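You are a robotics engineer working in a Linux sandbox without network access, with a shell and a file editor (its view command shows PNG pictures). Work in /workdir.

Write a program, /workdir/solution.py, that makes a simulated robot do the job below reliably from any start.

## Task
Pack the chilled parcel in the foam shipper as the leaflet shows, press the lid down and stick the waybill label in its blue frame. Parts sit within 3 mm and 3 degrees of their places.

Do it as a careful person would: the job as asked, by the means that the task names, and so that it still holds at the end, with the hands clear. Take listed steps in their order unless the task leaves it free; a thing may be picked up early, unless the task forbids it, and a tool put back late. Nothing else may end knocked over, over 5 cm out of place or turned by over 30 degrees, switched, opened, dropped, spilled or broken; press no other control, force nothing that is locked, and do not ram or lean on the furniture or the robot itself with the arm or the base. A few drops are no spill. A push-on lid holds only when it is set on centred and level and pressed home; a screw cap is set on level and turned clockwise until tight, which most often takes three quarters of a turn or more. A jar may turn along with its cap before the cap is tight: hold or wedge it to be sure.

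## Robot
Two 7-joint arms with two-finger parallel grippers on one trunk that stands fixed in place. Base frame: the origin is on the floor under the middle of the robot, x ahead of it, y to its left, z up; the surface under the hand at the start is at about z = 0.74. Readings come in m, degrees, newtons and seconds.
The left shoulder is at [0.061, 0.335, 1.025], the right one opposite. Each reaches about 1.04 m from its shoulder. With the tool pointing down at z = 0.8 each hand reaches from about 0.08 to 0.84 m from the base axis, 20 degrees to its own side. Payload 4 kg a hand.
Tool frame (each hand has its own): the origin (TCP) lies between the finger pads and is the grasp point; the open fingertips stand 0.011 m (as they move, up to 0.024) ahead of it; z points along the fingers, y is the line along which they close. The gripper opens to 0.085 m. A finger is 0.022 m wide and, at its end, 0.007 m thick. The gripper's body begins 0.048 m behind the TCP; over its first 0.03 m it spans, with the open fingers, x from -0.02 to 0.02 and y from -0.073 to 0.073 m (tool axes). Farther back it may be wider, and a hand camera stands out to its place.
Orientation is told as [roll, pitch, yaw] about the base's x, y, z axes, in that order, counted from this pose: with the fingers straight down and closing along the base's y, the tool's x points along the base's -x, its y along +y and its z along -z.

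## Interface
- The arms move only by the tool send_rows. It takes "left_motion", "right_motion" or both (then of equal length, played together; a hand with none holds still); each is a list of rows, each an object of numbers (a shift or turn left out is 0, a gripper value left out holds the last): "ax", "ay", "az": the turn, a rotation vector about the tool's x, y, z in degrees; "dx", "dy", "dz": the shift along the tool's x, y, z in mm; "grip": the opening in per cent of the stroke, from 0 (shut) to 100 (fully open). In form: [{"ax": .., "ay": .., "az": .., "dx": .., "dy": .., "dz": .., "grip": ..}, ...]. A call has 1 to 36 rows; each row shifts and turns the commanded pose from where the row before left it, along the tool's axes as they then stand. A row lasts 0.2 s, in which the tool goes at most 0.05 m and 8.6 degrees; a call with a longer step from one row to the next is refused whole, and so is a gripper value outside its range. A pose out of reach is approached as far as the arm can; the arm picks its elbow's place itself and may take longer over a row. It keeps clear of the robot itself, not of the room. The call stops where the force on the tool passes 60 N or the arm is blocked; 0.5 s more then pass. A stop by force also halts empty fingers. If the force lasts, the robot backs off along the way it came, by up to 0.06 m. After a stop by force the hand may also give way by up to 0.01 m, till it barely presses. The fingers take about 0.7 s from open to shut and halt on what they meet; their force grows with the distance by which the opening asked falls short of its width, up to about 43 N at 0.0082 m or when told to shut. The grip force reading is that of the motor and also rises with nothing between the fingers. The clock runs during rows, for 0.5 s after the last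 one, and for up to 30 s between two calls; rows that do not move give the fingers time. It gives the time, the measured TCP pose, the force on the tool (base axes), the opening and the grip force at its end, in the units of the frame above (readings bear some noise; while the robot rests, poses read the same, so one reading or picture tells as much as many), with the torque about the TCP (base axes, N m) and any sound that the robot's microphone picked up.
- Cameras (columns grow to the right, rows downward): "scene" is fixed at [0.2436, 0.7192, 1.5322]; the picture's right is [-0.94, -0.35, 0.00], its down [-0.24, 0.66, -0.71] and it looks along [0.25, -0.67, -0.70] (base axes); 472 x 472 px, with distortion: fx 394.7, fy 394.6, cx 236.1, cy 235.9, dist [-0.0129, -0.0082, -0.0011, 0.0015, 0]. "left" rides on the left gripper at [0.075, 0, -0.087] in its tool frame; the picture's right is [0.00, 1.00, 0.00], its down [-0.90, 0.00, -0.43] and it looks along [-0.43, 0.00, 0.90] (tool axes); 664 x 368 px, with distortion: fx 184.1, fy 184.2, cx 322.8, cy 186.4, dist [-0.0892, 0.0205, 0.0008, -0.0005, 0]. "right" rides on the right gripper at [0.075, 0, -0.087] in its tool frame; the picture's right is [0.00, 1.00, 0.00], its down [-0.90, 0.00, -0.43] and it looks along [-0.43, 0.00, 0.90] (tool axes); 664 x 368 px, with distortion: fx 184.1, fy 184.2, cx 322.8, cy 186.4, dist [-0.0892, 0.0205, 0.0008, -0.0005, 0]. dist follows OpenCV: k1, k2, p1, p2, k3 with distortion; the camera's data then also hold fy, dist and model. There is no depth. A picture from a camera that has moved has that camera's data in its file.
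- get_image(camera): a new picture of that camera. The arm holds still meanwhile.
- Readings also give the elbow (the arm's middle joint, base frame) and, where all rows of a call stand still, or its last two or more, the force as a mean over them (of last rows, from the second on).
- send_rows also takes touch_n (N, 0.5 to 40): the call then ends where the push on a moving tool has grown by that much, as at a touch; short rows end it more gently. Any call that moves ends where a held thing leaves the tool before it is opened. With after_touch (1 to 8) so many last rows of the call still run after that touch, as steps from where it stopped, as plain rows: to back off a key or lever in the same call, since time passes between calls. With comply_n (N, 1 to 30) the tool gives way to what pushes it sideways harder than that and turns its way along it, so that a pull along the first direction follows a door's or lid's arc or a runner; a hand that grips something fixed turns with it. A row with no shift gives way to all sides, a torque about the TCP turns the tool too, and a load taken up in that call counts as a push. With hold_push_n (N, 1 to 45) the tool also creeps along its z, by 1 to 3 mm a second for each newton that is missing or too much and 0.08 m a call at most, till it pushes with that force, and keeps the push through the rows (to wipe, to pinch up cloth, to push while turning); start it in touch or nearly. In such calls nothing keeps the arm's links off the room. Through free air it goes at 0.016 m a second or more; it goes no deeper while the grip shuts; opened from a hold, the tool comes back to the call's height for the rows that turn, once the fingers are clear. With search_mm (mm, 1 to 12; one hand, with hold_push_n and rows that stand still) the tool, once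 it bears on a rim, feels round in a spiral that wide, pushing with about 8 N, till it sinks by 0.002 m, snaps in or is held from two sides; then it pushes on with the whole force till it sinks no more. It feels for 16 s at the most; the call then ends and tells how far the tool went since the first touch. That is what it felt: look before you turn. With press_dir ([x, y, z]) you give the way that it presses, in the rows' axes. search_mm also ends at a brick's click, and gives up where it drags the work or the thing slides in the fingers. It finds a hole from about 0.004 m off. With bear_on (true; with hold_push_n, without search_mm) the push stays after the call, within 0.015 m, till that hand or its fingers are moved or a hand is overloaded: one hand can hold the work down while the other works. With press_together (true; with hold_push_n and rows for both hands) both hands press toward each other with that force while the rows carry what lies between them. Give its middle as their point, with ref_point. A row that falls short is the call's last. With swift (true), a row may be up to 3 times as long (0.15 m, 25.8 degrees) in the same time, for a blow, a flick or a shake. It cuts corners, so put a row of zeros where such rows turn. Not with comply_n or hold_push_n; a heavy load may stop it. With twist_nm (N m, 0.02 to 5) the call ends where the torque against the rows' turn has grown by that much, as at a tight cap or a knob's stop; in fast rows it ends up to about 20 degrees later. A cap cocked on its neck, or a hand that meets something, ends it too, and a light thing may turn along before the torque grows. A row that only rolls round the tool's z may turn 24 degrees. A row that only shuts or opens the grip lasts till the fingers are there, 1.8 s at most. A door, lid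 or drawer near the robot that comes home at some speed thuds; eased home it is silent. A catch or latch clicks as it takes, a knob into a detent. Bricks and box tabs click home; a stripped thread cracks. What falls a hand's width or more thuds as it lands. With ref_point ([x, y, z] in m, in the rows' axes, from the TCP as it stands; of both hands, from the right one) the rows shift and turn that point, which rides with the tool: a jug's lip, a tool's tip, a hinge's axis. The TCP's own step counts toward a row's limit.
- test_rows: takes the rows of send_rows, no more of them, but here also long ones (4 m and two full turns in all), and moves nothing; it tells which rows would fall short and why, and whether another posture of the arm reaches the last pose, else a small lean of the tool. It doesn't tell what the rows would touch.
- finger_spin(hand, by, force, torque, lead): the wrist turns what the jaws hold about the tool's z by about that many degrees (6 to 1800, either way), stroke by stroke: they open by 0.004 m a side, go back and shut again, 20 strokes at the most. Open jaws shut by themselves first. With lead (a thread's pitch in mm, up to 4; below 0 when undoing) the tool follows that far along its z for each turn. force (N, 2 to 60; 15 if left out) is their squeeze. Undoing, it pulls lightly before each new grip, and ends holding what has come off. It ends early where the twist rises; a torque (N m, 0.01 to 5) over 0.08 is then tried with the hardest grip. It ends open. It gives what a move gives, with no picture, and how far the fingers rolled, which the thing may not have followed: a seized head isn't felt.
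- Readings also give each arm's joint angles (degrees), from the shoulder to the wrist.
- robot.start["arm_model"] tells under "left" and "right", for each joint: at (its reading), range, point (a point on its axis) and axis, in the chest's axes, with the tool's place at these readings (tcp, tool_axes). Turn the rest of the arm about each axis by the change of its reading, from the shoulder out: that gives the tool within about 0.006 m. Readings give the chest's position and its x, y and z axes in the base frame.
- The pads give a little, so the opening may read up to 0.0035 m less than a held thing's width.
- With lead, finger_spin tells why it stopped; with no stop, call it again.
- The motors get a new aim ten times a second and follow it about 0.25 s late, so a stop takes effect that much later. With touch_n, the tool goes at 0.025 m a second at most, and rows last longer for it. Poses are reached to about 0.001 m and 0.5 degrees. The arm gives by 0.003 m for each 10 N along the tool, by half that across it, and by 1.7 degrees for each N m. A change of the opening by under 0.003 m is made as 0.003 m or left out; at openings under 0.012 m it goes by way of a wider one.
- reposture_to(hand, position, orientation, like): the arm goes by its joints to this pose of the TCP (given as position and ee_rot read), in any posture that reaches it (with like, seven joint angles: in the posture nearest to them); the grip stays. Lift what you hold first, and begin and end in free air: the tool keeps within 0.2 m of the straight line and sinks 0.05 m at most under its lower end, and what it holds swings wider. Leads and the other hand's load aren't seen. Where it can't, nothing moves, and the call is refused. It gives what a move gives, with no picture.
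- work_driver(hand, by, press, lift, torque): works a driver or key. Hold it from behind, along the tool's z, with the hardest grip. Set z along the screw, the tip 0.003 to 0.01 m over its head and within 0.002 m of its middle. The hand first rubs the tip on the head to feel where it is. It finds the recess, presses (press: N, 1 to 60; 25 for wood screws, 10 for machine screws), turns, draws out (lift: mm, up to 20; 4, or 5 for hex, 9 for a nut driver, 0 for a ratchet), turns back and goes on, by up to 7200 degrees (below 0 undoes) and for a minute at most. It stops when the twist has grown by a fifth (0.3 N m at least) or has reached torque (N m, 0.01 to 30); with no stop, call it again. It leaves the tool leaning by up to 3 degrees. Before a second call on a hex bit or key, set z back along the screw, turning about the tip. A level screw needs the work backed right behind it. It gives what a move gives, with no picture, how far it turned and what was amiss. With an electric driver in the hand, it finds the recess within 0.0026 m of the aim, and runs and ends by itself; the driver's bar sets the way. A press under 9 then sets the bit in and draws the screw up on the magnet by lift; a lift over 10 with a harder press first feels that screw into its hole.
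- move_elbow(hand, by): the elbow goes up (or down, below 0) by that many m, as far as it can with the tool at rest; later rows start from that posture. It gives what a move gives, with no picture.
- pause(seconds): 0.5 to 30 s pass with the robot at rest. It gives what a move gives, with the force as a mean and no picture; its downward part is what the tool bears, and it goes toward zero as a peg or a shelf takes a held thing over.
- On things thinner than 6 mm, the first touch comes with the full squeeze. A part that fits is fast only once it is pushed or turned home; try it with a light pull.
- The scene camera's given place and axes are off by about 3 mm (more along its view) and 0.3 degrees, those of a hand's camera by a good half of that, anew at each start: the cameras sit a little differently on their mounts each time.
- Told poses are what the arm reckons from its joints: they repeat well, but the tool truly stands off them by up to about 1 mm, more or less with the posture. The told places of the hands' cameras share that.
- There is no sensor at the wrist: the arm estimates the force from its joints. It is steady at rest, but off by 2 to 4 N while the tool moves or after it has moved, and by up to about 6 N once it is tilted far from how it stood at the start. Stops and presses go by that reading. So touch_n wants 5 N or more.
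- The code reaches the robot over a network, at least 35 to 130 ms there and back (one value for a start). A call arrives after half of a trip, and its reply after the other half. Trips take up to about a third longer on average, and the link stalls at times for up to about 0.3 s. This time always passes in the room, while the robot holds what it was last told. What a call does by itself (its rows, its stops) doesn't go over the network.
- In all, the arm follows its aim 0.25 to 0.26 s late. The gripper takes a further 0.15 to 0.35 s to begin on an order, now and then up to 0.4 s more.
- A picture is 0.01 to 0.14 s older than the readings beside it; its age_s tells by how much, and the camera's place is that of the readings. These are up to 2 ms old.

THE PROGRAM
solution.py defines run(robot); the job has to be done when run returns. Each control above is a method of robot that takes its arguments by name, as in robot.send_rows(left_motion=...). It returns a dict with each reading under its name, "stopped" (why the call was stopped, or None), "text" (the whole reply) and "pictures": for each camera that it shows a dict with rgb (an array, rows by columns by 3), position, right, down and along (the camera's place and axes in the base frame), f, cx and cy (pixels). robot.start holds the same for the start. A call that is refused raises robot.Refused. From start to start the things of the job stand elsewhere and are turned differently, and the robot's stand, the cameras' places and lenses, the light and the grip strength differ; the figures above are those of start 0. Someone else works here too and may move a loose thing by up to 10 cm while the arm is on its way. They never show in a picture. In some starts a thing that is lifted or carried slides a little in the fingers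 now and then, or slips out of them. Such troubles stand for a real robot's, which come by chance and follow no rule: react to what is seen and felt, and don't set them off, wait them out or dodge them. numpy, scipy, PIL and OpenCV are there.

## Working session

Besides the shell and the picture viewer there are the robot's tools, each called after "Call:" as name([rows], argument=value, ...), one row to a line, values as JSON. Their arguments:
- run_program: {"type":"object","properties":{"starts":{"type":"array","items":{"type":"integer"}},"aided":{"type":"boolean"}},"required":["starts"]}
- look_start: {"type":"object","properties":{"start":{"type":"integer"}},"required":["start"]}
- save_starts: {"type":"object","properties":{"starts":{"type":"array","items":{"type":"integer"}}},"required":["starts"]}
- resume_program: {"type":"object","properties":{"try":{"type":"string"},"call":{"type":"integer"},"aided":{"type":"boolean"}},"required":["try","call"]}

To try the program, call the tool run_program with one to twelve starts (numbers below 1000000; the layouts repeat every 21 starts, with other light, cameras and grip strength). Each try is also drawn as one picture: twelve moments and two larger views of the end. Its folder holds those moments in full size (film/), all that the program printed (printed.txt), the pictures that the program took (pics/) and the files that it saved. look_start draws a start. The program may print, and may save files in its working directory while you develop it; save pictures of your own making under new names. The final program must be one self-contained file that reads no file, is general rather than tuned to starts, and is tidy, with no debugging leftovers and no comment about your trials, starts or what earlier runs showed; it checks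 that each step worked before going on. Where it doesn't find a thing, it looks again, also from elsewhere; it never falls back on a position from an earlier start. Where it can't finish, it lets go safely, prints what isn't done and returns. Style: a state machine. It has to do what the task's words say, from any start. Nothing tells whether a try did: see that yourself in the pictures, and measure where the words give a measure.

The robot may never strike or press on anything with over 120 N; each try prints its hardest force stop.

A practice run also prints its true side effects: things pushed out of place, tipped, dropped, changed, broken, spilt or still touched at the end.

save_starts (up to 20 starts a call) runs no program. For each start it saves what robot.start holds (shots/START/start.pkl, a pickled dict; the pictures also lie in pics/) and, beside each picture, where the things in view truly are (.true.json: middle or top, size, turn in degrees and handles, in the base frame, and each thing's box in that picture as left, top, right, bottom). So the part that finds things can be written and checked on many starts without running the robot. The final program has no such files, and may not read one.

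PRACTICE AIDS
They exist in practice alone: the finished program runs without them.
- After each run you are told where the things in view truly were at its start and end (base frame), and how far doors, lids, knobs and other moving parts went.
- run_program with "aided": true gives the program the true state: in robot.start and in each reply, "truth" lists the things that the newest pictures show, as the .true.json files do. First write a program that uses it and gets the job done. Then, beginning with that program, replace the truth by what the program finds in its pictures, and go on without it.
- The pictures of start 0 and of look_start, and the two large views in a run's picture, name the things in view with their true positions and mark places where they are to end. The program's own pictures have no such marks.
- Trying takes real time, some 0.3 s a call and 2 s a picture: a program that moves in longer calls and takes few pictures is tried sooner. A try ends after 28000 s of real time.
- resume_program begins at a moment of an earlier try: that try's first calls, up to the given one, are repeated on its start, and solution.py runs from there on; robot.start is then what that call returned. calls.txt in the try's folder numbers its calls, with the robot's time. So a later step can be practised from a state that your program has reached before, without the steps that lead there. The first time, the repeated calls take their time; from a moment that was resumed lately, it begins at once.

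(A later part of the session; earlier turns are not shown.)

```bash
cd /workdir && cat src/p30_view.py src/p35_fit.py
```

```text
# ---------------------------------------------------------------- pictures

def ramp(value, low, high):
    return np.clip((value - low) / (high - low), 0, 1)


def excess(a, b):
    return (a - b) / (a + b + 8)


# Picture planes in which edges are looked for, and masks that tell how much a pixel is of a colour.
PLANES = {
    "light": lambda r, g, b: 0.45 * r + 0.4 * g + 0.15 * b,
    "red": lambda r, g, b: r - g,
    "yellow": lambda r, g, b: g - b,
    "blue": lambda r, g, b: b - r,
    "brown": lambda r, g, b: r - b,
    "card": lambda r, g, b: 50 * PLANES["is brown"](r, g, b),
    "is white": lambda r, g, b: ramp(np.minimum(r, b), 105, 140),
    "is paper": lambda r, g, b: ramp(cv2.dilate(np.minimum(r, b), np.ones((2, 2))), 125, 175),
    "is cream": lambda r, g, b: ramp(excess(r, b), -0.02, 0.0) * ramp(g, 80, 100),
    "is red": lambda r, g, b: ramp(excess(r, g), 0.2, 0.3),
    "is yellow": lambda r, g, b: ramp(excess(np.minimum(r, g), b), 0.3, 0.42),
    "is blue": lambda r, g, b: ramp(excess(b, r), 0.21, 0.3),
    "is ice": lambda r, g, b: np.maximum(PLANES["is blue"](r, g, b), ramp(b - r, 45, 65)),
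    "is card": lambda r, g, b: PLANES["is brown"](r, g, b) * ramp(excess(g, b), 0.10, 0.16),
    "is ink": lambda r, g, b: ramp(b - r - cv2.medianBlur(b - r, 5), 2, 14),
    "is brown": lambda r, g, b: (ramp(excess(r, b), 0.06, 0.14) * ramp(excess(r, g), 0.03, 0.07)
                                 * ramp(excess(r, g), 0.32, 0.24) * ramp(excess(g, b), 0.48, 0.38)),
}
TABLE_COLOUR = np.array([91.0, 108.0, 120.0])


class View:
    """One picture with its camera. `mount` corrects the camera's told place, in the camera's own axes;
    `gain` evens out its colours; `clear` marks the pixels that show the room."""

    def __init__(self, picture, mount=None, gain=1.0):
        self.rgb = (np.asarray(picture["rgb"]) * gain).astype(np.float32)
        axes = np.column_stack([picture["right"], picture["down"], picture["along"]])
        self.told = Pose(picture["position"], Rotation.from_matrix(axes).as_matrix())
        self.camera = self.told @ (mount or Pose())
        self.focal = np.array([picture["f"], picture.get("fy", picture["f"])])
        self.centre = np.array([picture["cx"], picture["cy"]])
        self.dist = np.asarray(picture.get("dist", np.zeros(5)), float)
        self.clear = np.zeros(self.rgb.shape[:2], np.float32)
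        self.clear[2:-2, 2:-2] = 1
        self.planes = {}

    def pixels(self, q):
        """Pixels of points in the camera's axes; those behind it land far outside the picture."""
        ahead = q[..., 2] > 0.01
        xy = np.clip(q[..., :2] / np.where(ahead, q[..., 2], 1.0)[..., None], -5, 5)
        x, y = xy[..., 0], xy[..., 1]
        k1, k2, p1, p2, k3 = self.dist
        r = x * x + y * y
        g = 1 + r * (k1 + r * (k2 + r * k3))
        bent = np.stack([x * g + 2 * p1 * x * y + p2 * (r + 2 * x * x),
                         y * g + 2 * p2 * x * y + p1 * (r + 2 * y * y)], -1)
        return np.where((ahead & (r < 6))[..., None], bent * self.focal + self.centre, -1000.0)

    def project(self, points):
        return self.pixels(self.camera.local(points))

    def hide(self, points, margin=3):
        """Marks the picture of the convex body round these points as not clear."""
        share = np.linspace(0, 1, 4)[:, None, None, None]
        uv = self.project((points[:, None] * share + points[None] * (1 - share)).reshape(-1, 3))
        uv = uv[uv[:, 0] > -999]
        if len(uv) > 2:
            hull = cv2.convexHull(np.round(uv).astype(np.int32))
            cv2.fillConvexPoly(self.clear, hull, 0)
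            cv2.polylines(self.clear, [hull], True, 0, 2 * margin)

    def without(self, bodies):
        """This view with several bodies hidden."""
        view = copy.copy(self)
        view.clear = self.clear.copy()
        for points in bodies:
            view.hide(points, 1)
        return view

    def hide_fingers(self, tool, opening):
        sections = finger_sections(opening)
        for a, b in zip(sections, sections[1:]):
            for side in (1, -1):
                self.hide(tool.at(np.vstack([a, b]) * [1, side, 1]))
        self.hide(tool.at(box_corners((-0.02, 0.02), (-0.02, 0.02), (-0.085, -0.050))))

    def hide_hand(self, tool, opening):
        """Marks the picture of the other hand as not clear."""
        self.hide_fingers(tool, opening)
        points = hand_points(FULL_OPENING)
        self.hide(tool.at(points[points[:, 2] < -0.07]))

    def plane(self, name):
        if name not in self.planes:
            self.planes[name] = np.ascontiguousarray(PLANES[name](*cv2.split(self.rgb)), np.float32)
        return self.planes[name]

    @staticmethod
    def sample(image, uv):
        uv = np.asarray(uv, np.float32)
        if uv.ndim == 3:
            return cv2.remap(image, uv, None, cv2.INTER_LINEAR)
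        return cv2.remap(image, uv[None], None, cv2.INTER_LINEAR)[0]

    def sees(self, points):
        return self.sample(self.clear, self.project(points)) > 0.99

    def table_colours(self):
        """The colours of the pixels that look like the bare table."""
        x, y = np.meshgrid(np.arange(0.28, 0.8, 0.012), np.arange(-0.5, 0.45, 0.012))
        points = np.column_stack([x.ravel(), y.ravel(), np.full(x.size, TABLE)])
        colours = self.sample(self.rgb, self.project(points))[self.sees(points)]
        blueness = excess(colours[:, 2], colours[:, 0])
        return colours[(blueness > 0.03) & (blueness < 0.26) & (colours[:, 1] > 1.05 * colours[:, 0])]


# ---------------------------------------------------------------- fitting shapes to pictures

class Edges:
    """Points on a thing's edges, in its own axes, each with the edge's direction and the side on which
    the picture plane is brighter."""

    def __init__(self, plane, points, along, bright, least=3.0):
        self.plane, self.points, self.along, self.bright, self.least = plane, points, along, bright, least

    def only(self, keep):
        return Edges(self.plane, self.points[keep], self.along[keep], self.bright[keep], self.least)


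def rectangle(plane, half, z, bright_inside=True, pitch=0.006, trim=0.004):
    """The edges of a level rectangle."""
    points, along, inward = [], [], []
    for axis in (0, 1):
        run = np.linspace(trim - half[axis], half[axis] - trim, max(3, int(2 * half[axis] / pitch)))
        t, n = np.eye(3)[axis], np.eye(3)[1 - axis]
        for sign in (-1, 1):
            points.append(run[:, None] * t + sign * half[1 - axis] * n + z * UP)
            along.append(np.tile(t, (len(run), 1)))
            inward.append(np.tile(-sign * n, (len(run), 1)))
    return Edges(plane, np.vstack(points), np.vstack(along), np.vstack(inward) * (1 if bright_inside else -1))


def silhouette(plane, pieces, eye, pitch=0.003):
    """The outline, seen from `eye`, of convex pieces that are brighter than what lies behind them."""
    ahead = unit(np.vstack(pieces).mean(0) - eye)
    across = np.linalg.svd(ahead[None])[2][1:]

    def flat(points):
        return (100 * (points - eye) @ across.T / np.maximum((points - eye) @ ahead, 1e-3)[:, None]).astype(np.float32)

    rings = [piece[cv2.convexHull(flat(piece), returnPoints=False)[:, 0]] for piece in pieces]
    points, along, bright = [], [], []
    for ring, piece in zip(rings, pieces):
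        others = [flat(other) for other in rings if other is not ring]
        for a, b in zip(ring, np.roll(ring, -1, 0)):
            count = max(1, round(np.linalg.norm(b - a) / pitch))
            run = a + (b - a) * ((np.arange(count) + 0.5) / count)[:, None]
            for point, (u, v) in zip(run, flat(run).tolist()):
                if all(cv2.pointPolygonTest(other, (u, v), True) < -0.3 for other in others):
                    points.append(point)
                    along.append(b - a)
                    bright.append(piece.mean(0) - point)
    points, along, bright = (np.reshape(v, (-1, 3)) for v in (points, along, bright))
    return Edges(plane, points, unit(along), unit(bright), least=6.0)


class Trace:
    """Where a picture shows a thing's edges: each point's step, looked for within `reach` pixels across it."""

    def __init__(self, view, edges, pose, reach):
        self.view, self.looked = view, 0
        self.points, self.uv, self.normal = np.zeros((0, 3)), np.zeros((0, 2)), np.zeros((0, 2))
        if len(edges.points):
            edges = edges.only(view.sees(pose.at(edges.points)))
        if len(edges.points):
            self.measure(edges, pose, reach)

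    def measure(self, edges, pose, reach):
        view, world = self.view, pose.at(edges.points)
        uv = view.project(world)
        along = unit(view.project(world + 1e-4 * edges.along @ pose.R.T) - uv + 1e-9)
        normal = along[:, ::-1] * [1, -1]
        side = ((view.project(world + 1e-4 * edges.bright @ pose.R.T) - uv) * normal).sum(1)
        normal *= np.where(side < 0, -1, 1)[:, None]
        steps = np.arange(-reach - 1.5, reach + 1.51, 0.5)
        line = uv[:, None] + steps[:, None] * normal[:, None]
        profile = sum(view.sample(view.plane(edges.plane), line + k * along[:, None]) for k in (-0.7, 0, 0.7)) / 3
        slope = (profile[:, 4:] + profile[:, 3:-1] - profile[:, 1:-3] - profile[:, :-4]) / 3
        clear = view.sample(view.clear, line[:, 3:-3]) > 0.99
        steps, rows = steps[3:-3], np.arange(len(uv))
        peaks = slope[:, 1:-1] * (clear & (slope[:, 1:-1] >= slope[:, :-2]) & (slope[:, 1:-1] > slope[:, 2:]))
        best = np.argmax(peaks * np.exp(-0.5 * (steps / reach) ** 2), 1)
        before, at, after = (slope[rows, best + k] for k in range(3))
        offset = steps[best] + 0.25 * np.clip((after - before) / np.maximum(2 * at - before - after, 1e-6), -1, 1)
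        found = peaks[rows, best] > edges.least
        self.looked = len(uv)
        self.points, self.uv, self.normal = edges.points[found], (uv + offset[:, None] * normal)[found], normal[found]

    def misses(self, pose, camera=None):
        seen = self.view.pixels((camera or self.view.camera).local(pose.at(self.points)))
        return ((seen - self.uv) * self.normal).sum(1)


def traces(shape, pose, views, reach):
    found = [Trace(view, edges, pose, reach) for view in views for edges in shape(pose.local(view.camera.p))]
    return [t for t in found if t.looked]


def solve(misses, start, scale, rounds=3):
    """Robust least squares. `misses(x)` is in pixels; x counts in expected spreads, which hold it near 0."""
    x = np.array(start, float)
    for _ in range(rounds):
        r = misses(x)
        J = np.column_stack([(misses(x + 1e-3 * e) - r) / 1e-3 for e in np.eye(len(x))])
        w = 1 / (1 + (r / scale) ** 2) ** 2
        x -= np.linalg.solve(J.T @ (J * w[:, None]) + np.eye(len(x)), J.T @ (w * r) + x)
    return x


def freedoms(*ways):
    """The ways in which a fit may move a thing: ("shift", direction, metres) or ("turn", axis, degrees)."""
    return np.array([np.r_[unit(v) * size, 0, 0, 0] if way == "shift" else np.r_[0, 0, 0, unit(v) * np.radians(size)]
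                     for way, v, size in ways])


ON_LEVEL = freedoms(("shift", (1, 0, 0), 0.01), ("shift", (0, 1, 0), 0.01), ("turn", UP, 8))
ANYHOW = freedoms(("shift", (1, 0, 0), 0.005), ("shift", (0, 1, 0), 0.005), ("shift", UP, 0.008),
                  ("turn", UP, 3), ("turn", (1, 0, 0), 3), ("turn", (0, 1, 0), 3))


class Fit:
    """A shape fitted to pictures: its pose, how many edge points could be seen and the share that agree."""

    def __init__(self, shape, guess, views, free=ON_LEVEL, reaches=(5, 3, 2)):
        x, self.pose, found = np.zeros(len(free)), guess, []
        for reach in reaches:
            found = traces(shape, self.pose, views, reach)
            if not found:
                break
            x = solve(lambda x: np.concatenate([t.misses(guess.nudged(x @ free)) for t in found]), x, reach / 2.5)
            self.pose = guess.nudged(x @ free)
        self.seen = sum(t.looked for t in found)
        self.share = sum(int((np.abs(t.misses(self.pose)) < 1.0).sum()) for t in found) / max(self.seen, 1)

    def good(self, share=0.55, seen=20):
        return self.share >= share and self.seen >= seen


def calibrate(views, shape, guess, mount):
    """Finds a hand camera's mount error from its pictures of a level thing. Gives it and the thing's pose."""
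    spread = np.array([0.002, 0.002, 0.002, 0.004, 0.004, 0.004])
    x = np.r_[np.r_[mount.p, np.radians(turn_vector(mount.R))] / spread, np.zeros(3)]

    def unpack(x):
        return Pose().nudged(x[:6] * spread), guess.nudged(x[6:] @ ON_LEVEL)

    def misses(x):
        mount, pose = unpack(x)
        return np.concatenate([np.zeros(0)] + [t.misses(pose, t.view.told @ mount) for t in found])

    for reach in (8, 6, 4, 2, 2):
        mount, pose = unpack(x)
        for view in views:
            view.camera = view.told @ mount
        found = traces(shape, pose, views, reach)
        x = solve(misses, x, reach / 3)
    return unpack(x)


class Layer:
    """A level cut through a thing, for the search: a rounded rectangle with a band that shows the mask's
    colour and a band that doesn't. Bands count from the outline outward."""

    def __init__(self, mask, z, half, radius=0.0, shows=(-1, -0.001), lacks=(0.003, 0.010)):
        self.mask, self.z, self.half, self.radius = mask, z, np.array(half), radius
        self.shows, self.lacks = shows, lacks

    def kernel(self, yaw, cell):
        n = int((np.hypot(*self.half) + 0.014) / cell)
        fine = (np.arange(-3 * n - 1, 3 * n + 2) * cell / 3).astype(np.float32)
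        c, s = np.float32(heading(yaw)[:2])
        a = np.abs(fine[:, None] * c + fine * s) - np.float32(self.half[0] - self.radius)
        b = np.abs(fine * c - fine[:, None] * s) - np.float32(self.half[1] - self.radius)
        d = np.hypot(np.maximum(a, 0), np.maximum(b, 0)) + np.minimum(np.maximum(a, b), 0) - self.radius
        shows, lacks = ((d > low) & (d < high) for low, high in (self.shows, self.lacks))
        kernel = (shows / shows.sum() - lacks / lacks.sum()).astype(np.float32)
        return 9 * cv2.resize(kernel, (2 * n + 1, 2 * n + 1), interpolation=cv2.INTER_AREA)


def search(layers, yaws, views, area, base, cell, count):
    """The likeliest places of a thing that stands on the level `base` within the area (x0, x1, y0, y1)."""
    rim = max(np.hypot(*layer.half) for layer in layers)
    xs, ys = np.arange(area[0] - rim, area[1] + rim, cell), np.arange(area[2] - rim, area[3] + rim, cell)
    grid = np.stack(np.meshgrid(xs, ys, [0.0], indexing="ij"), -1)[:, :, 0]
    maps = []
    for layer in layers:
        points = grid + UP * (base + layer.z)
        total, weight = np.zeros(grid.shape[:2], np.float32), np.full(grid.shape[:2], 0.01, np.float32)
        for view in views:
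            uv, rays = view.project(points), view.camera.p - points
            w = view.sample(view.clear, uv) * rays[..., 2] / np.linalg.norm(rays, axis=-1) ** 2
            total += w * view.sample(view.plane(layer.mask), uv)
            weight += w
        maps.append(total / weight)
    scores = np.array([sum(cv2.filter2D(level, -1, layer.kernel(yaw, cell), borderType=cv2.BORDER_CONSTANT)
                           for layer, level in zip(layers, maps)) for yaw in yaws]) / len(layers)
    best, which = scores.max(0), scores.argmax(0)
    inside = ((grid[..., :2] >= area[::2]) & (grid[..., :2] <= area[1::2])).all(-1)
    peaks = np.argwhere((best == ndimage.maximum_filter(best, int(0.03 / cell))) & (best > 0.15) & inside)
    peaks = sorted(peaks.tolist(), key=lambda ij: -best[ij[0], ij[1]])[:count]
    return [(Pose.flat(xs[i], ys[j], base, yaws[which[i, j]]), float(best[i, j])) for i, j in peaks]
```

```bash
cd /workdir && cat src/p40_kinds.py dev/t38.py dev/cs.py dev/x37.py dev/ev6.py
```

```text
# ---------------------------------------------------------------- the things of the job

def slab(half, bottom, top):
    return box_corners((-half[0], half[0]), (-half[1], half[1]), (bottom, top))


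def facing(edges, eye, least):
    """Keeps the edges from whose dark side the eye looks, by at least the slope `least`."""
    rays = eye - edges.points
    return edges.only(-(rays * edges.bright).sum(1) > least * rays[:, 2])


class Body:
    """An upright box in a thing's axes, with its upright edges rounded by `radius`."""

    def __init__(self, half, bottom, top, centre=(0, 0), radius=0.0):
        self.centre = np.array([*centre, (bottom + top) / 2])
        self.half, self.radius = np.array([*half, (top - bottom) / 2]), radius
        if radius:
            self.corners = np.vstack([circle(radius, bottom, 12), circle(radius, top, 12)])
        else:
            self.corners = slab(half, bottom, top) + [*centre, 0]

    def distance(self, points):
        q = np.abs(points - self.centre) - self.half + [self.radius, self.radius, 0]
        side = np.hypot(*np.maximum(q[:, :2], 0).T) + np.minimum(q[:, :2].max(1), 0) - self.radius
        return np.hypot(np.maximum(side, 0), np.maximum(q[:, 2], 0)) + np.minimum(np.maximum(side, q[:, 2]), 0)


class Kind:
    """What a kind of thing measures and looks like. `shape(eye)` gives the edges to fit, `layers` the cuts
    to search with, `period` the turn after which it looks the same (None: any)."""

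    def __init__(self, name, bodies, shape, layers=(), period=180, base=TABLE):
        self.name, self.bodies, self.shape = name, bodies, shape
        self.layers, self.period, self.base = layers, period, base
        self.corners = np.vstack([body.corners for body in bodies])
        self.size = np.hypot(*self.corners[:, :2].T).max()
        self.height = self.corners[:, 2].max()

    def top_shape(self, eye):
        """The edges that still show once the thing is packed."""
        return [edges.only(edges.points[:, 2] > 0.033) for edges in self.shape(eye)]

    def outline(self, eye):
        """The edges of a divider that hangs free."""
        return [silhouette("card", [self.corners], eye)]

    def spot(self, views, area, count, base=None):
        """Rough poses of such things in the area, each with a score."""
        large = self.size > 0.05
        yaws = np.arange(0, self.period, 4 if large else 10) if self.period else [0.0]
        return search(self.layers, yaws, views, area, base or self.base, 0.004 if large else 0.003, count)

    def find(self, views, area, count=1, guesses=(), base=None):
        """Up to `count` fits of such things standing in the area, the best first."""
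        fits = [(Fit(self.shape, pose, views, reaches=(8, 4, 2, 2)), 0.6) for pose in guesses]
        for pose, score in self.spot(views, area, count + 3, base):
            # A single picture places a thing poorly along the line of sight.
            sight = unit((pose.p - views[0].camera.p) * [1, 1, 0])
            fits += [(Fit(self.shape, pose.moved(sight * shift), views, reaches=(8, 4, 2, 2)), score)
                     for shift in ((0, -0.012, 0.012) if len(views) == 1 else (0,))]
        found = []
        for fit, _ in sorted(fits, key=lambda pair: -pair[0].share - pair[1]):
            if fit.good(0.45) and all(np.linalg.norm(fit.pose.p - other.pose.p) > 0.025 for other in found):
                found.append(fit)
        return found[:count]


SHIPPER_OUTSIDE = rectangle("light", SHIPPER_HALF, LEDGE)
SHIPPER_INSIDE = rectangle("light", CAVITY_HALF, LIP, bright_inside=False)
LABEL_EDGES = rectangle("light", LABEL_HALF, 0.0, pitch=0.004)
RACK_EDGES = rectangle("brown", RACK_HALF, RACK_TOP)
BOTTLE_PIECES = [np.vstack([circle(0.0175, 0.078), circle(0.0175, 0.058)]),
                 np.vstack([circle(0.017, 0.058), circle(0.026, 0.045), circle(0.026, 0.034)])]
BRICK_PIECES = [np.vstack([slab((0.0272, 0.0093), 0.0025, 0.0655), slab((0.0247, 0.0068), 0, 0.068)])]


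def shipper_shape(eye):
    return [facing(SHIPPER_OUTSIDE, eye, -1.0), facing(SHIPPER_INSIDE, eye, 0.15)]


def rack_shape(eye):
    return [facing(RACK_EDGES, eye, -0.3)]


def bottle_kind(name, colour):
    bodies = [Body((r, r), bottom, top, radius=r)
              for r, bottom, top in ((0.026, 0, 0.047), (0.0215, 0.047, 0.053), (0.0175, 0.053, 0.078))]
    layers = [Layer("is " + colour, z, (r, r), r) for z, r in ((0.077, 0.0175), (0.042, 0.026))]
    return Kind(name, bodies, lambda eye: [silhouette(colour, BOTTLE_PIECES, eye)], layers, None)


def divider_kind(name, length):
    half = (length / 2, 0.0015)
    top = rectangle("brown", half, 0.044, pitch=0.004, trim=0.001)
    return Kind(name, [Body(half, 0, 0.044)], lambda eye: [top])


def frame_lines(z, width=1.0, pitch=0.006):
    """The outer and inner edges of the lid's blue frame."""
    return [rectangle("blue", np.add(FRAME_HALF, side * FRAME_LINE / 2) * (1, width), z, side > 0, pitch, 0.007)
            for side in SIDES]


def lid_kind(width):
    """The lid, squeezed to this share of its width."""
    half, frame, handle = (np.multiply(half, (1, width)) for half in (SHIPPER_HALF, FRAME_HALF, HANDLE_HALF))
    edges = [rectangle("light", half, LID_TOP)] + frame_lines(LID_TOP, width)
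    bodies = [Body(half, 0, LID_TOP)] + [Body(handle, LID_TOP, HANDLE_TOP, (s * HANDLE_AT, 0)) for s in SIDES]
    return Kind("lid", bodies, lambda eye: edges,
                [Layer("is white", LID_TOP, half, shows=(-0.03, -0.002)),
                 Layer("is ink", LID_TOP, frame, shows=(-0.002, 0.002), lacks=(0.006, 0.012))])


WALL = 0.0175 / 2
SHIPPER = Kind("shipper",
               [Body(SHIPPER_HALF, 0, FLOOR)]
               + [Body((SHIPPER_HALF[0], WALL), 0, LIP, (0, s * (CAVITY_HALF[1] + WALL))) for s in SIDES]
               + [Body((WALL, SHIPPER_HALF[1]), 0, LIP, (s * (CAVITY_HALF[0] + WALL), 0)) for s in SIDES]
               + [Body((0.0035, CAVITY_HALF[1]), 0, WALL_TOP, (s * CROSS_WALL, 0)) for s in SIDES],
               shipper_shape,
               [Layer("is white", LEDGE, SHIPPER_HALF, shows=(-0.015, -0.002)),
                Layer("is white", LIP, CAVITY_HALF, shows=(0.001, 0.008), lacks=(-0.010, -0.002))])
LID, SQUEEZED_LID = lid_kind(1.0), lid_kind(0.6)
LABEL = Kind("waybill label", [Body(LABEL_HALF, 0, 0.0005)], lambda eye: [LABEL_EDGES],
             [Layer("is paper", 0.0, LABEL_HALF, shows=(-0.012, -0.001))], base=TABLE + LABEL_LEVEL)
RACK = Kind("divider rack",
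            [Body((RACK_HALF[0], 0.046), 0, RACK_TOP, (0, 0.012))]
            + [Body((half, 0.0012), 0, 0.016, (0, slot + s * 0.004))
               for half, slot in zip((0.093, 0.063, 0.063), RACK_SLOTS) for s in SIDES],
            rack_shape, [Layer("is brown", RACK_TOP, RACK_HALF, shows=(-0.03, -0.002))])
CHILLI = bottle_kind("chilli sauce bottle", "red")
HONEY = bottle_kind("honey bottle", "yellow")
BRICK = Kind("ice brick", [Body((0.0275, 0.0095), 0, 0.068)],
             lambda eye: [silhouette("blue", BRICK_PIECES, eye, 0.002)],
             [Layer("is blue", z, (0.0275, 0.0095)) for z in (0.066, 0.035, 0.003)])
LONG_DIVIDER = divider_kind("long divider", 0.179)
SHORT_DIVIDER = divider_kind("short divider", 0.118)
from cs import *
import lib_all as L
def blocks(body,points,eye):
    t=(body.centre+np.array([-body.half,body.half])[:,None]-points)/(eye-points+1e-9)
    enter,leave=t.min(0).max(1),t.max(0).min(1)
    return (enter<leave)&(enter>0.005)
def hidden(room,points,eye,sought):
    return np.any([blocks(b,t.pose.local(points),t.pose.local(eye)) for t in room.things if t is not sought and apart(t.pose,Pose(eye))<0.4 for b in t.kind.bodies],0)
PLANES['tan']=lambda r,g,b:0.3*r+0.7*g-b
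PL=os.environ.get('PL','tan'); LEAST=float(os.environ.get('LEAST',6))
def refine(kind,guess,views,room,sought):
    def shape(eye):
        e=silhouette(PL,[kind.corners],eye); e.least=LEAST
        return [e.only(~hidden(room,guess.at(e.points),guess.at(eye),sought))]
    along=guess.R[:,0]
    free=freedoms(*[('shift',v,0.008) for v in np.eye(3)],('turn',along,20),('turn',guess.R[:,1],5),('turn',guess.R[:,2],5))
    free[3:,:3]=np.cross(free[3:,3:],-guess.R[:,2]*0.022)
    return Fit(shape,guess,views,free,reaches=(6,4,3,2,2))
def err(pose,kind,T):
    m=pose.at(UP*0.022); T=[t for t in T if t['name']==kind.name]
    if not T: return 'no truth'
    t=min(T,key=lambda t:np.linalg.norm(t['centre']-m))
    return 'e%4.1f tilt %3.0f/%3d'%(1000*np.linalg.norm(t['centre']-m),pose.tilt,t['tilt'])
if __name__=='__main__':
  C=load_cases(); cache=pickle.load(open('/tmp/cf.pkl','rb')) if os.path.exists('/tmp/cf.pkl') else {}
  for i,c in enumerate(C):
    S,V=opened(c); room,th=S['room'],S['sought']; sight_shipper(room,V)
    if i not in cache:
        p=LOOKS[th.kind].find(V,room,around(th.pose,0.2),th); cache[i]=p and (p.p,p.R); pickle.dump(cache,open('/tmp/cf.pkl','wb'))
    if not cache[i]: print(i,c[:2],'none'); continue
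    p=Pose(*cache[i]); t0=time.time()
    fits=[refine(th.kind,p@Pose(UP*.022,turn((1,0,0),a))@Pose(-UP*.022),V,room,th) for a in (0,15,-15)]
    f=max(fits,key=lambda f:(2*f.share-1)*f.seen)
    if i>16: print(i,*c[:2],th.kind.name[:2],err(p,th.kind,c[4]),'->',err(f.pose,th.kind,c[4]),'share %.2f n%d'%(f.share,f.seen),flush=True)
# cases of fallen dividers: (run, call, snapshot, views, truth of the dividers)
from off import *
def cases(*runs):
    out=[]
    for d in sum([sorted(glob.glob('/workdir/runs/%s*'%r),key=lambda d:int(d.split('start')[1])) for r in runs],[]):
        P=load_pics(d); last=None
        for f in sorted(glob.glob(d+'/snap/*_seek.pkl')):
            n=int(os.path.basename(f)[:4]); S=Un(open(f,'rb')).load()
            if not S.get('sought') or S['sought'].kind not in DIVIDERS: continue
            ns=[]
            for k in sorted(k for k in P if k>n):
                if P[k][0]!='seek': break
                ns.append(k)
            if not ns: continue
            ns=ns[:3]; arms={a.hand:a for a in S['arms']}
            T=[]
            for k in ns: T+=[t for t in P[k][4] if t['name'] in('long divider','short divider') and not any(np.linalg.norm(np.subtract(t['centre'],u['centre']))<0.003 and t['name']==u['name'] for u in T)]
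            key=np.round(sorted(t['centre'] for t in T),3)
            if last is not None and key.shape==last.shape and np.abs(key-last).max()<0.004: continue
            last=key
            out.append((os.path.basename(d)[1:].replace('_start','/'),n,f,[(P[k],arms[P[k][1]].mount,arms[P[k][1]].gain) for k in ns],T))
    return out
def opened(c):
    S=Un(open(c[2],'rb')).load(); return S,[mkview(*v) for v in c[3]]
if __name__=='__main__':
    C=cases(*sys.argv[1:]); pickle.dump([(a,b,f,[(l,(m.p,m.R),g) for l,m,g in vs],T) for a,b,f,vs,T in C],open('/tmp/cards.pkl','wb')); print(len(C),[(c[0],c[1]) for c in C])
def load_cases(): return [(a,b,f,[(l,Pose(*m),g) for l,m,g in vs],T) for a,b,f,vs,T in pickle.load(open('/tmp/cards.pkl','rb'))]
# every divider is dropped once on its way
import random
DONE = []
def DROP(job, spy, rows):
    th = job.plan.thing
    if not DONE: random.seed(int(abs(job.link.readings['left_position'][1]) * 1e5 + abs(job.link.readings['right_position'][0]) * 1e7))
    if spy.state == 'carry' and th.kind in DIVIDERS and not th.fallen and len(rows) > 5 and job.plan.place not in DONE:
        DONE.append(job.plan.place); job.setbacks = job.drags = 0; job.surveys = 3
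        return random.randrange(1, int(len(rows) * 0.7) + 1)
def STOP_AT(job, name): return name == 'choose' and job.room.at(PACKING[2]) or job.setbacks > 6 or job.drags > 4
# ev6.py RUN: what followed each forced drop
from off import *
import re
for d in sum([sorted(glob.glob('/workdir/runs/%s*'%r),key=lambda d:int(d.split('start')[1])) for r in sys.argv[1:]],[]):
    log=open(d+'/log.txt').read(); print(os.path.basename(d))
    for part in log.split('FORCED DROP')[1:]:
        o=[part.split('\n')[0].strip().replace(' divider','')]
        for l in part.split('\n')[1:]:
            m=re.match(r'== (\w+) #(\d+)',l)
            if m and m[1] in('drag','hand_over','survey','let_go','finish','take','show_divider'): o.append({'drag':'D','hand_over':'H','survey':'S','let_go':'L','finish':'F','take':'T','show_divider':'V'}[m[1]]+m[2])
            m=re.search(r"FOUND \w+ divider (\[.*?\]) tilt (\d+) \w+ (?:\('err', (\[.*?\]), 'tilt', (\d+))?",l)
            if m: o.append('<%s/%s e%.0f>'%(m[2],m[4],np.linalg.norm(eval(m[3] or '[0]'))))
            m=re.match(r'!! setback (.*)',l)
            if m and 'stopped on its way' not in l: o.append('!'+m[1].replace('the ','').replace(' divider','')[:22]+';')
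        print('    ',' '.join(o)[:330])
```

```bash
cd /workdir && cat src/p50_arm.py && cat dev/t36.py && cat mk.sh lg.sh && python3 dev/ev6.py 073 2>&1 | head -5; cd dev && python3 ev6.py 073
```

```text
# ---------------------------------------------------------------- the arms

DOWN = np.diag([-1.0, 1.0, -1.0])
HEADROOM = 0.02                         # between what is carried and the highest thing on the table


class Setback(Exception):
    """A step that didn't work out."""


def between(a, b, step, twist=0.0):
    """Poses along the straight way from a to b, at most `step` apart, turning by `twist` about the vertical."""
    rest = turn_vector(a.R.T @ turn(UP, -twist) @ b.R)
    count = int(np.ceil(max(np.linalg.norm(b.p - a.p) / step, (abs(twist) + np.linalg.norm(rest)) / 8, 1)))
    return [Pose(a.p + (b.p - a.p) * t,
                 turn(UP, twist * t) @ a.R @ Rotation.from_rotvec(rest * t, degrees=True).as_matrix())
            for t in np.arange(1, count + 1) / count]


def rows(path):
    """The rows that lead from each pose to the next."""
    steps = (np.r_[1000 * a.local(b.p), turn_vector(a.R.T @ b.R)] for a, b in zip(path, path[1:]))
    return [dict(zip(("dx", "dy", "dz", "ax", "ay", "az"), step.tolist())) for step in steps]


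class Link:
    """The robot's controls, and the newest readings."""

    def __init__(self, robot):
        self.robot, self.readings = robot, dict(robot.start)

    def call(self, control, **arguments):
        try:
            reply = getattr(self.robot, control)(**arguments)
        except self.robot.Refused as refusal:
            raise Setback(f"{control} was refused: {refusal}") from refusal
        self.readings.update(reply)
        return reply


class Arm:
    """One arm with its camera. `aim` is the pose that it was last sent to, `load` the plan whose thing it holds."""

    def __init__(self, link, hand):
        self.link, self.hand = link, hand
        chest = Pose(link.readings["chest position"], np.array(link.readings["chest axes"]).T)
        self.kinematics = Kinematics(link.readings["arm_model"][hand], chest)
        self.aim, self.load = self.pose, None
        self.mount, self.gain, self.calibrated = Pose(), 1.0, False
        self.rest = Pose((0.42, 0.45 * self.kinematics.outward, 1.02), hand_axes(0))

    def reading(self, name):
        return self.link.readings[f"{self.hand}_{name}"]

    @property
    def pose(self):
        turned = Rotation.from_euler("xyz", self.reading("ee_rot"), degrees=True).as_matrix()
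        return Pose(self.reading("position"), turned @ DOWN)

    @property
    def width(self):
        return self.reading("gripper_width")

    @property
    def held(self):
        return self.load and self.load.thing

    def is_at(self, pose, distance, angle):
        return np.linalg.norm(self.pose.p - pose.p) < distance and self.pose.angle_to(pose) < angle

    def follow(self, path, opening=None, **options):
        """Goes along the poses, one a row. Tells whether the hand came to the last one."""
        path = [self.aim] + path + path[-1:]
        motion = rows(path)
        if opening is not None:
            motion[0]["grip"] = 100 * opening / FULL_OPENING
        for done in range(0, len(motion), 36):
            part = motion[done:done + 36]
            reply = self.link.call("send_rows", **{self.hand + "_motion": part}, **options)
            self.aim = path[done + len(part)]
            came = not reply["stopped"] and self.is_at(self.aim, 0.012, 4)
            if not came or not self.is_at(self.aim, 0.0022, 1.2):
                self.aim = self.pose
            if not came:
                return False
        return True

    def can_follow(self, path):
        every = len(path) // 30 + 1
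        motion = rows([self.aim] + path[every - 1::every] + path[-1:])
        return "fall short" not in self.link.robot.test_rows(**{self.hand + "_motion": motion})["text"]

    def line(self, goal, step=0.03, **options):
        return self.follow(between(self.aim, goal, step), **options)

    def go(self, goal, step=0.03, **options):
        if not self.line(goal, step, **options):
            raise Setback(f"the {self.hand} hand didn't get where it was sent")

    def lift(self, height):
        self.line(self.within_reach(self.aim.raised(height)))

    def back_off(self, distance, step=0.01):
        self.line(self.aim.moved(-distance * self.aim.R[:, 2]), step)

    def settle(self, goal):
        """Takes out what the hand stands off the goal, and gives the aim at which it stands best."""
        for _ in range(3):
            off = goal.p - self.pose.p
            if np.hypot(*off[:2]) < 0.0008 and abs(off[2]) < 0.0012 and self.pose.angle_to(goal) < 0.6:
                break
            self.line(Pose(self.aim.p + 0.7 * off, goal.R))
        return self.aim

    def grip(self, opening):
        self.link.call("send_rows", **{self.hand + "_motion": [{"grip": 100 * opening / FULL_OPENING}]})

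    def let_go(self):
        self.grip(self.load.release)
        self.load = None

    def reposture(self, goal):
        angles, _ = self.kinematics.posture(goal, 0.733)
        if angles is None:
            raise Setback(f"the {self.hand} arm can't reach there")
        orientation = Rotation.from_matrix(goal.R @ DOWN).as_euler("xyz", degrees=True)
        reply = self.link.call("reposture_to", hand=self.hand, position=goal.p.tolist(),
                               orientation=orientation.tolist(), like=angles.tolist())
        self.aim = goal if self.is_at(goal, 0.0022, 1.2) else self.pose
        if reply["stopped"]:
            raise Setback(f"the {self.hand} arm was stopped")

    def within_reach(self, pose):
        """The pose, shifted level toward the shoulder or away from it as far as the arm demands."""
        wrist = self.kinematics.wrist(pose)
        level = np.hypot(*wrist[:2])
        allowed = np.clip(level, self.kinematics.nearest(wrist[2]), np.sqrt(max(0.727 ** 2 - wrist[2] ** 2, 0)))
        return pose.moved((allowed - level) * unit(wrist * [1, 1, 0]))

    def twist_to(self, goal):
        """The turn about the vertical to the goal that keeps the wrist's last joint within its range."""
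        model = self.kinematics
        x, y, z, w = Rotation.from_matrix(goal.R @ self.aim.R.T).as_quat()
        twist = wrap(np.degrees(2 * np.arctan2(z, w)))
        angles, _ = model.posture(self.within_reach(goal), 0.733)
        if angles is None:
            return twist
        swing = wrap(bearing(model.wrist(goal)) - bearing(model.wrist(self.aim)))
        roll = swing + model.signs[6] * (self.reading("joint angles")[6] - angles[6])
        return roll + wrap(twist - roll)

    def route(self, goal, twist, room):
        """The way across over everything on the table, bent where there is too little room."""
        start, end, routes = self.aloft(self.aim, room), self.aloft(goal, room), []
        for back, up in ((0, 0), (0.05, 0), (0.1, 0), (0.05, 0.05), (0.15, 0.05), (-0.08, 0.05)):
            a, b = (pose.moved(np.array([-back, 0, up])) for pose in (start, end))
            across = [start] + between(start, a, 0.04) + between(a, b, 0.046, twist) + between(b, end, 0.04)
            across = [self.within_reach(self.aloft(pose, room)) for pose in across]
            routes.append((min(room.gaps(pose.at(self.shape()), self.held).min() for pose in across), across))
            if routes[-1][0] > 0.012:
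                break
        return max(routes, key=first)[1]

    def shape(self):
        """Points over the hand and its load, in tool axes."""
        return np.vstack([hand_points(FULL_OPENING)] + ([self.load.outline()] if self.load else []))

    def aloft(self, pose, room, headroom=HEADROOM):
        """The pose, raised till the hand and its load are over everything on the table."""
        level = room.highest(self.held) + headroom
        return pose.raised(max(0.0, level - pose.at(self.shape())[:, 2].min()))

    def way(self, goal, room):
        """A path up, across and down to the goal that the arm can follow, or None."""
        near = self.twist_to(goal)
        for twist in (near, near - 360 * np.sign(near))[:1 + (abs(near) > 70)]:
            across = self.route(goal, twist, room)
            corners = [self.aim] + across + [goal]
            path = [pose for a, b in zip(corners, corners[1:])
                    if np.linalg.norm(a.p - b.p) > 2e-4 or a.angle_to(b) > 0.1
                    for pose in between(a, b, 0.048 if b in across[1:] else 0.03)] or [goal]
            if self.can_follow(path):
                return path
        return None

    def travel(self, goal, room, opening=FULL_OPENING):
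        """Goes to the goal over everything on the table. Empty fingers take the given opening on the way."""
        if room.gaps(goal.at(hand_points(opening)), self.held).min() < -0.005:
            raise Setback(f"there is no room for the {self.hand} hand")
        path = self.way(goal, room)
        if not path:
            self.line(self.within_reach(self.aloft(self.aim, room, 0.07)))
            if self.reading("joint angles")[1] < 0:
                # The shoulder has turned over; it can only turn back where the upper arm stands upright.
                self.line(self.rest)
                self.reposture(self.rest)
            self.reposture(self.within_reach(self.aloft(goal, room, 0.07)))
            path = between(self.aim, goal, 0.03)
        self.follow(path, None if self.load else opening)
        if self.link.readings["stopped"]:
            raise Setback(f"the {self.hand} arm was stopped on its way")
        if not self.is_at(goal, 0.0022, 1.2):
            self.go(goal)

    def retire(self, room):
        if not self.is_at(self.rest, 0.01, 5):
            self.travel(self.rest, room)

    def press(self, pads, forces, room):
        """Presses straight down with the shut fingertips at each of these poses in turn."""
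        self.travel(pads[0].raised(0.03), room, opening=0)
        for pad, force in zip(pads, forces):
            over = pad.at_height(max(self.aim.p[2], pad.p[2] + 0.012))
            self.follow(between(self.aim, over, 0.04) + between(over, pad.raised(0.002), 0.008))
            self.follow([self.aim] * 9, hold_push_n=force, press_dir=(-pad.R[2]).tolist(), bear_on=True)
            firm = self.reading("contact_force")[2] > 0.6 * force and -0.025 < self.pose.p[2] - pad.p[2] < 0.006
            self.line(self.aim.at_height(pad.p[2] + 0.035), 0.015)
            if not firm:
                raise Setback("the fingers found nothing firm to press")

    def body(self, pose, opening):
        """Points along the arm and over its hand at a pose, each with the radius of what lies round it."""
        hand = pose.at(hand_points(opening))
        angles, _ = self.kinematics.posture(pose, 0.733)
        joints = self.kinematics.forward(self.reading("joint angles") if angles is None else angles)[1]
        links = np.vstack([np.linspace(joints[1], joints[3], 8), np.linspace(joints[3], joints[5], 8)])
        return np.vstack([hand, links]), np.r_[np.zeros(len(hand)), np.full(len(links), 0.05)]

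    def crowding(self, pose, opening, others):
        """A cost that grows as the arm at this pose nears the other arm's bodies, and is infinite close by."""
        points, radii = self.body(pose, opening)
        gap = min((spatial.distance.cdist(points, other) - radii[:, None] - thick).min() for other, thick in others)
        return 0.6 / gap if gap > 0.03 else np.inf

    def look(self):
        """A new view, without the fingers."""
        view = View(self.link.robot.get_image(camera=self.hand)["pictures"][self.hand], self.mount, self.gain)
        view.hide_fingers(self.pose, self.width)
        return view
# a divider that lies flat on its way from the rack to the shipper: can it be taken up (after ideal drags)?
from t35 import *
def flat(kind,x,y,yaw,face,z=TABLE):
    R=turn(UP,yaw)@turn((1,0,0),90*face)
    return Pose(np.array([x,y,z+0.0015])-R@(UP*0.022),R)
def case(l,rng):
    room,arms=load(l); sh=room.one(SHIPPER).pose; rack=room.one(RACK).pose
    k=rng.integers(3); 
    for p in PACKING[:k]:
        th=room.loose(p.kind)[0]; th.pose,th.place=sh@p.pose,p
    place=PACKING[k]; th=room.loose(place.kind)[-1]; look=LOOKS[th.kind]; a=th.pose
    for _ in range(400):
        t=rng.uniform(0.05,0.9); p=a.p*(1-t)+sh.p*t+rng.normal(size=3)*0.015
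        yaw=a.yaw+wrap((sh@place.pose).yaw-a.yaw,180)*t*rng.random()+rng.normal()*10
        pose=flat(th.kind,p[0],p[1],yaw,rng.choice([-1,1]))
        pts=pose.at(look.points+look.middle)
        if room.in_shipper(Pose(p)): continue
        if room.gaps(pts+0.005*UP,th)[1:].min()>0.0005:
            if room.gaps(pts,th)[1:].min()<0: pose=pose.raised(0.003)
            th.pose,th.fallen=pose,True
            return room,arms,th,place
    return None
def solve_case(room,arms,th,place,n=4):
    o=[]; sh=room.one(SHIPPER)
    for i in range(n+1):
        plan=rescue_plan(room,arms,th,sh.pose@place.pose,place)
        if plan: return True,o
        d=i<n and drag_plan(room,arms,th)
        if not d: return False,o+['none']
        arm,pad,shift=d; tip=pad.at(tip_ahead(0)*UP)
        o.append('%s%s'%('push' if np.hypot(*(tip-th.middle())[:2])>th.kind.size else 'drag',(shift[:2]*1000).round().tolist()))
        th.pose=th.pose.moved(shift)
if __name__=='__main__':
    for l in (map(int,sys.argv[2].split(',')) if len(sys.argv)>2 else range(20)):
        rng=np.random.default_rng(int(sys.argv[1])*100+l); c=case(l,rng); t0=time.time()
        if not c: print(l,'no flat place'); continue
        room,arms,th,place=c; m=th.middle()[:2].round(3); sh=room.one(SHIPPER).pose
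        print(l,th.kind.name[:5],m,round(th.pose.yaw),'ship',sh.p[:2].round(2),round(sh.yaw),solve_case(*c),'%.0fs'%(time.time()-t0),flush=True)
#!/bin/bash
# development build: mk.sh [extra files]
cd /workdir; cat src/p*.py dev/d_log.py "$@" > solution.py; python3 -m py_compile solution.py
#!/bin/bash
# lg.sh run [from [to]] : compact log
f=$(ls -d /workdir/runs/$1*|head -1)/log.txt
sed 's/ q \[[^]]*\]//; s/ \[0.273, 0.156, 0.0[0-9]*\]//; s/; the commanded pose.*//' $f | cut -c1-${W:-170} | sed -n "${2:-1},${3:-\$}p"
073_start0
     long row 7 L54 T61
     short row 6 <84/90 e2> T80 !short has slipped out; <71/65 e4> T106 !short has slipped out; <92/90 e97> T136 !fingers met something; <63/90 e96> T151 !fingers missed short; <85/90 e97> T176 H181 V192 !short doesn't go in; V207 !short doesn't go in;
073_start2
     long row 6 <0/0 e5> T62 V66 L78 T85
073_start0
     long row 7 L54 T61
     short row 6 <84/90 e2> T80 !short has slipped out; <71/65 e4> T106 !short has slipped out; <92/90 e97> T136 !fingers met something; <63/90 e96> T151 !fingers missed short; <85/90 e97> T176 H181 V192 !short doesn't go in; V207 !short doesn't go in;
073_start2
     long row 6 <0/0 e5> T62 V66 L78 T85
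     short row 3 <67/113 e4> T105 L116 D120 <103/112 e8> D146 <90/97 e4> D172 <90/97 e4> D195 <72/97 e6> D218
073_start3
     long row 3 <57/48 e5> T63 V69 L82 T89
     short row 3 S107 <13/15 e3> T142 H146 V157 L169 T176
     short row 6 L185 !short isn't in its pla; <92/90 e2> T219 H223 V234 L246
073_start4
     long row 5 <115/113 e2> D71 <119/113 e3> D97 <113/112 e1> D120 <115/112 e1> T136 !fingers missed long; <90/97 e3> D151 <90/97 e3> D165
073_start6
     long row 7 L55 T62
     short row 10 <94/99 e3> T85 H90 V101 !short doesn't go in; V115 !short doesn't go in; !short doesn't go in; !short doesn't go in; V144 !short doesn't go in; !short doesn't go in;
073_start10
     long row 6 <10/16 e4> T66 V70 L84 T91
     short row 4 S118 T144 !short doesn't go in; V156 L168 S172 F194
073_start11
     long row 2 <35/34 e3> T64 !fingers met something; <31/29 e3> T79 !fingers met something; <27/28 e1> T94 !fingers met something; <30/28 e4> T109 !fingers met something; <31/28 e10> T125 !fingers met something; <27/26 e5> T140 !fingers met something;
073_start12
     long row 4 <54/48 e5> T71 V75 L89 T98
     short row 2 <0/7 e5> T126 V130 !short doesn't go in; V149 !short doesn't go in; !short doesn't go in; !short doesn't go in; V178 !short doesn't go in; L197 !short isn't where it w;
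073_start13
     long row 3 <20/21 e3> T74 !fingers missed long; <0/11 e6> T94 !fingers met something; <0/11 e5> T109 !fingers met something; <0/11 e6> T124 !fingers met something; <0/11 e5> T139 !fingers met something; <0/11 e5> T154 !fingers met something;
073_start15
     long row 5 L52 T59
     short row 5 <6/6 e4> T80 V84 !short doesn't go in; V99 !short doesn't go in; !short doesn't go in; !short doesn't go in; V130 !short doesn't go in; !short doesn't go in;
073_start16
     long row 3 <37/39 e3> T74 V78 L94 T101
     short row 11 <86/89 e2> T121 !fingers missed short; <88/89 e1> T141 H145 V156 L169 T179
     short row 1 <2/0 e5> T198 V203 L217
073_start19
     long row 3 <21/20 e3> T73 !fingers missed long; <21/20 e2> T90 !fingers missed long; <21/20 e1> T107 !fingers missed long; S122 S144 F167
```

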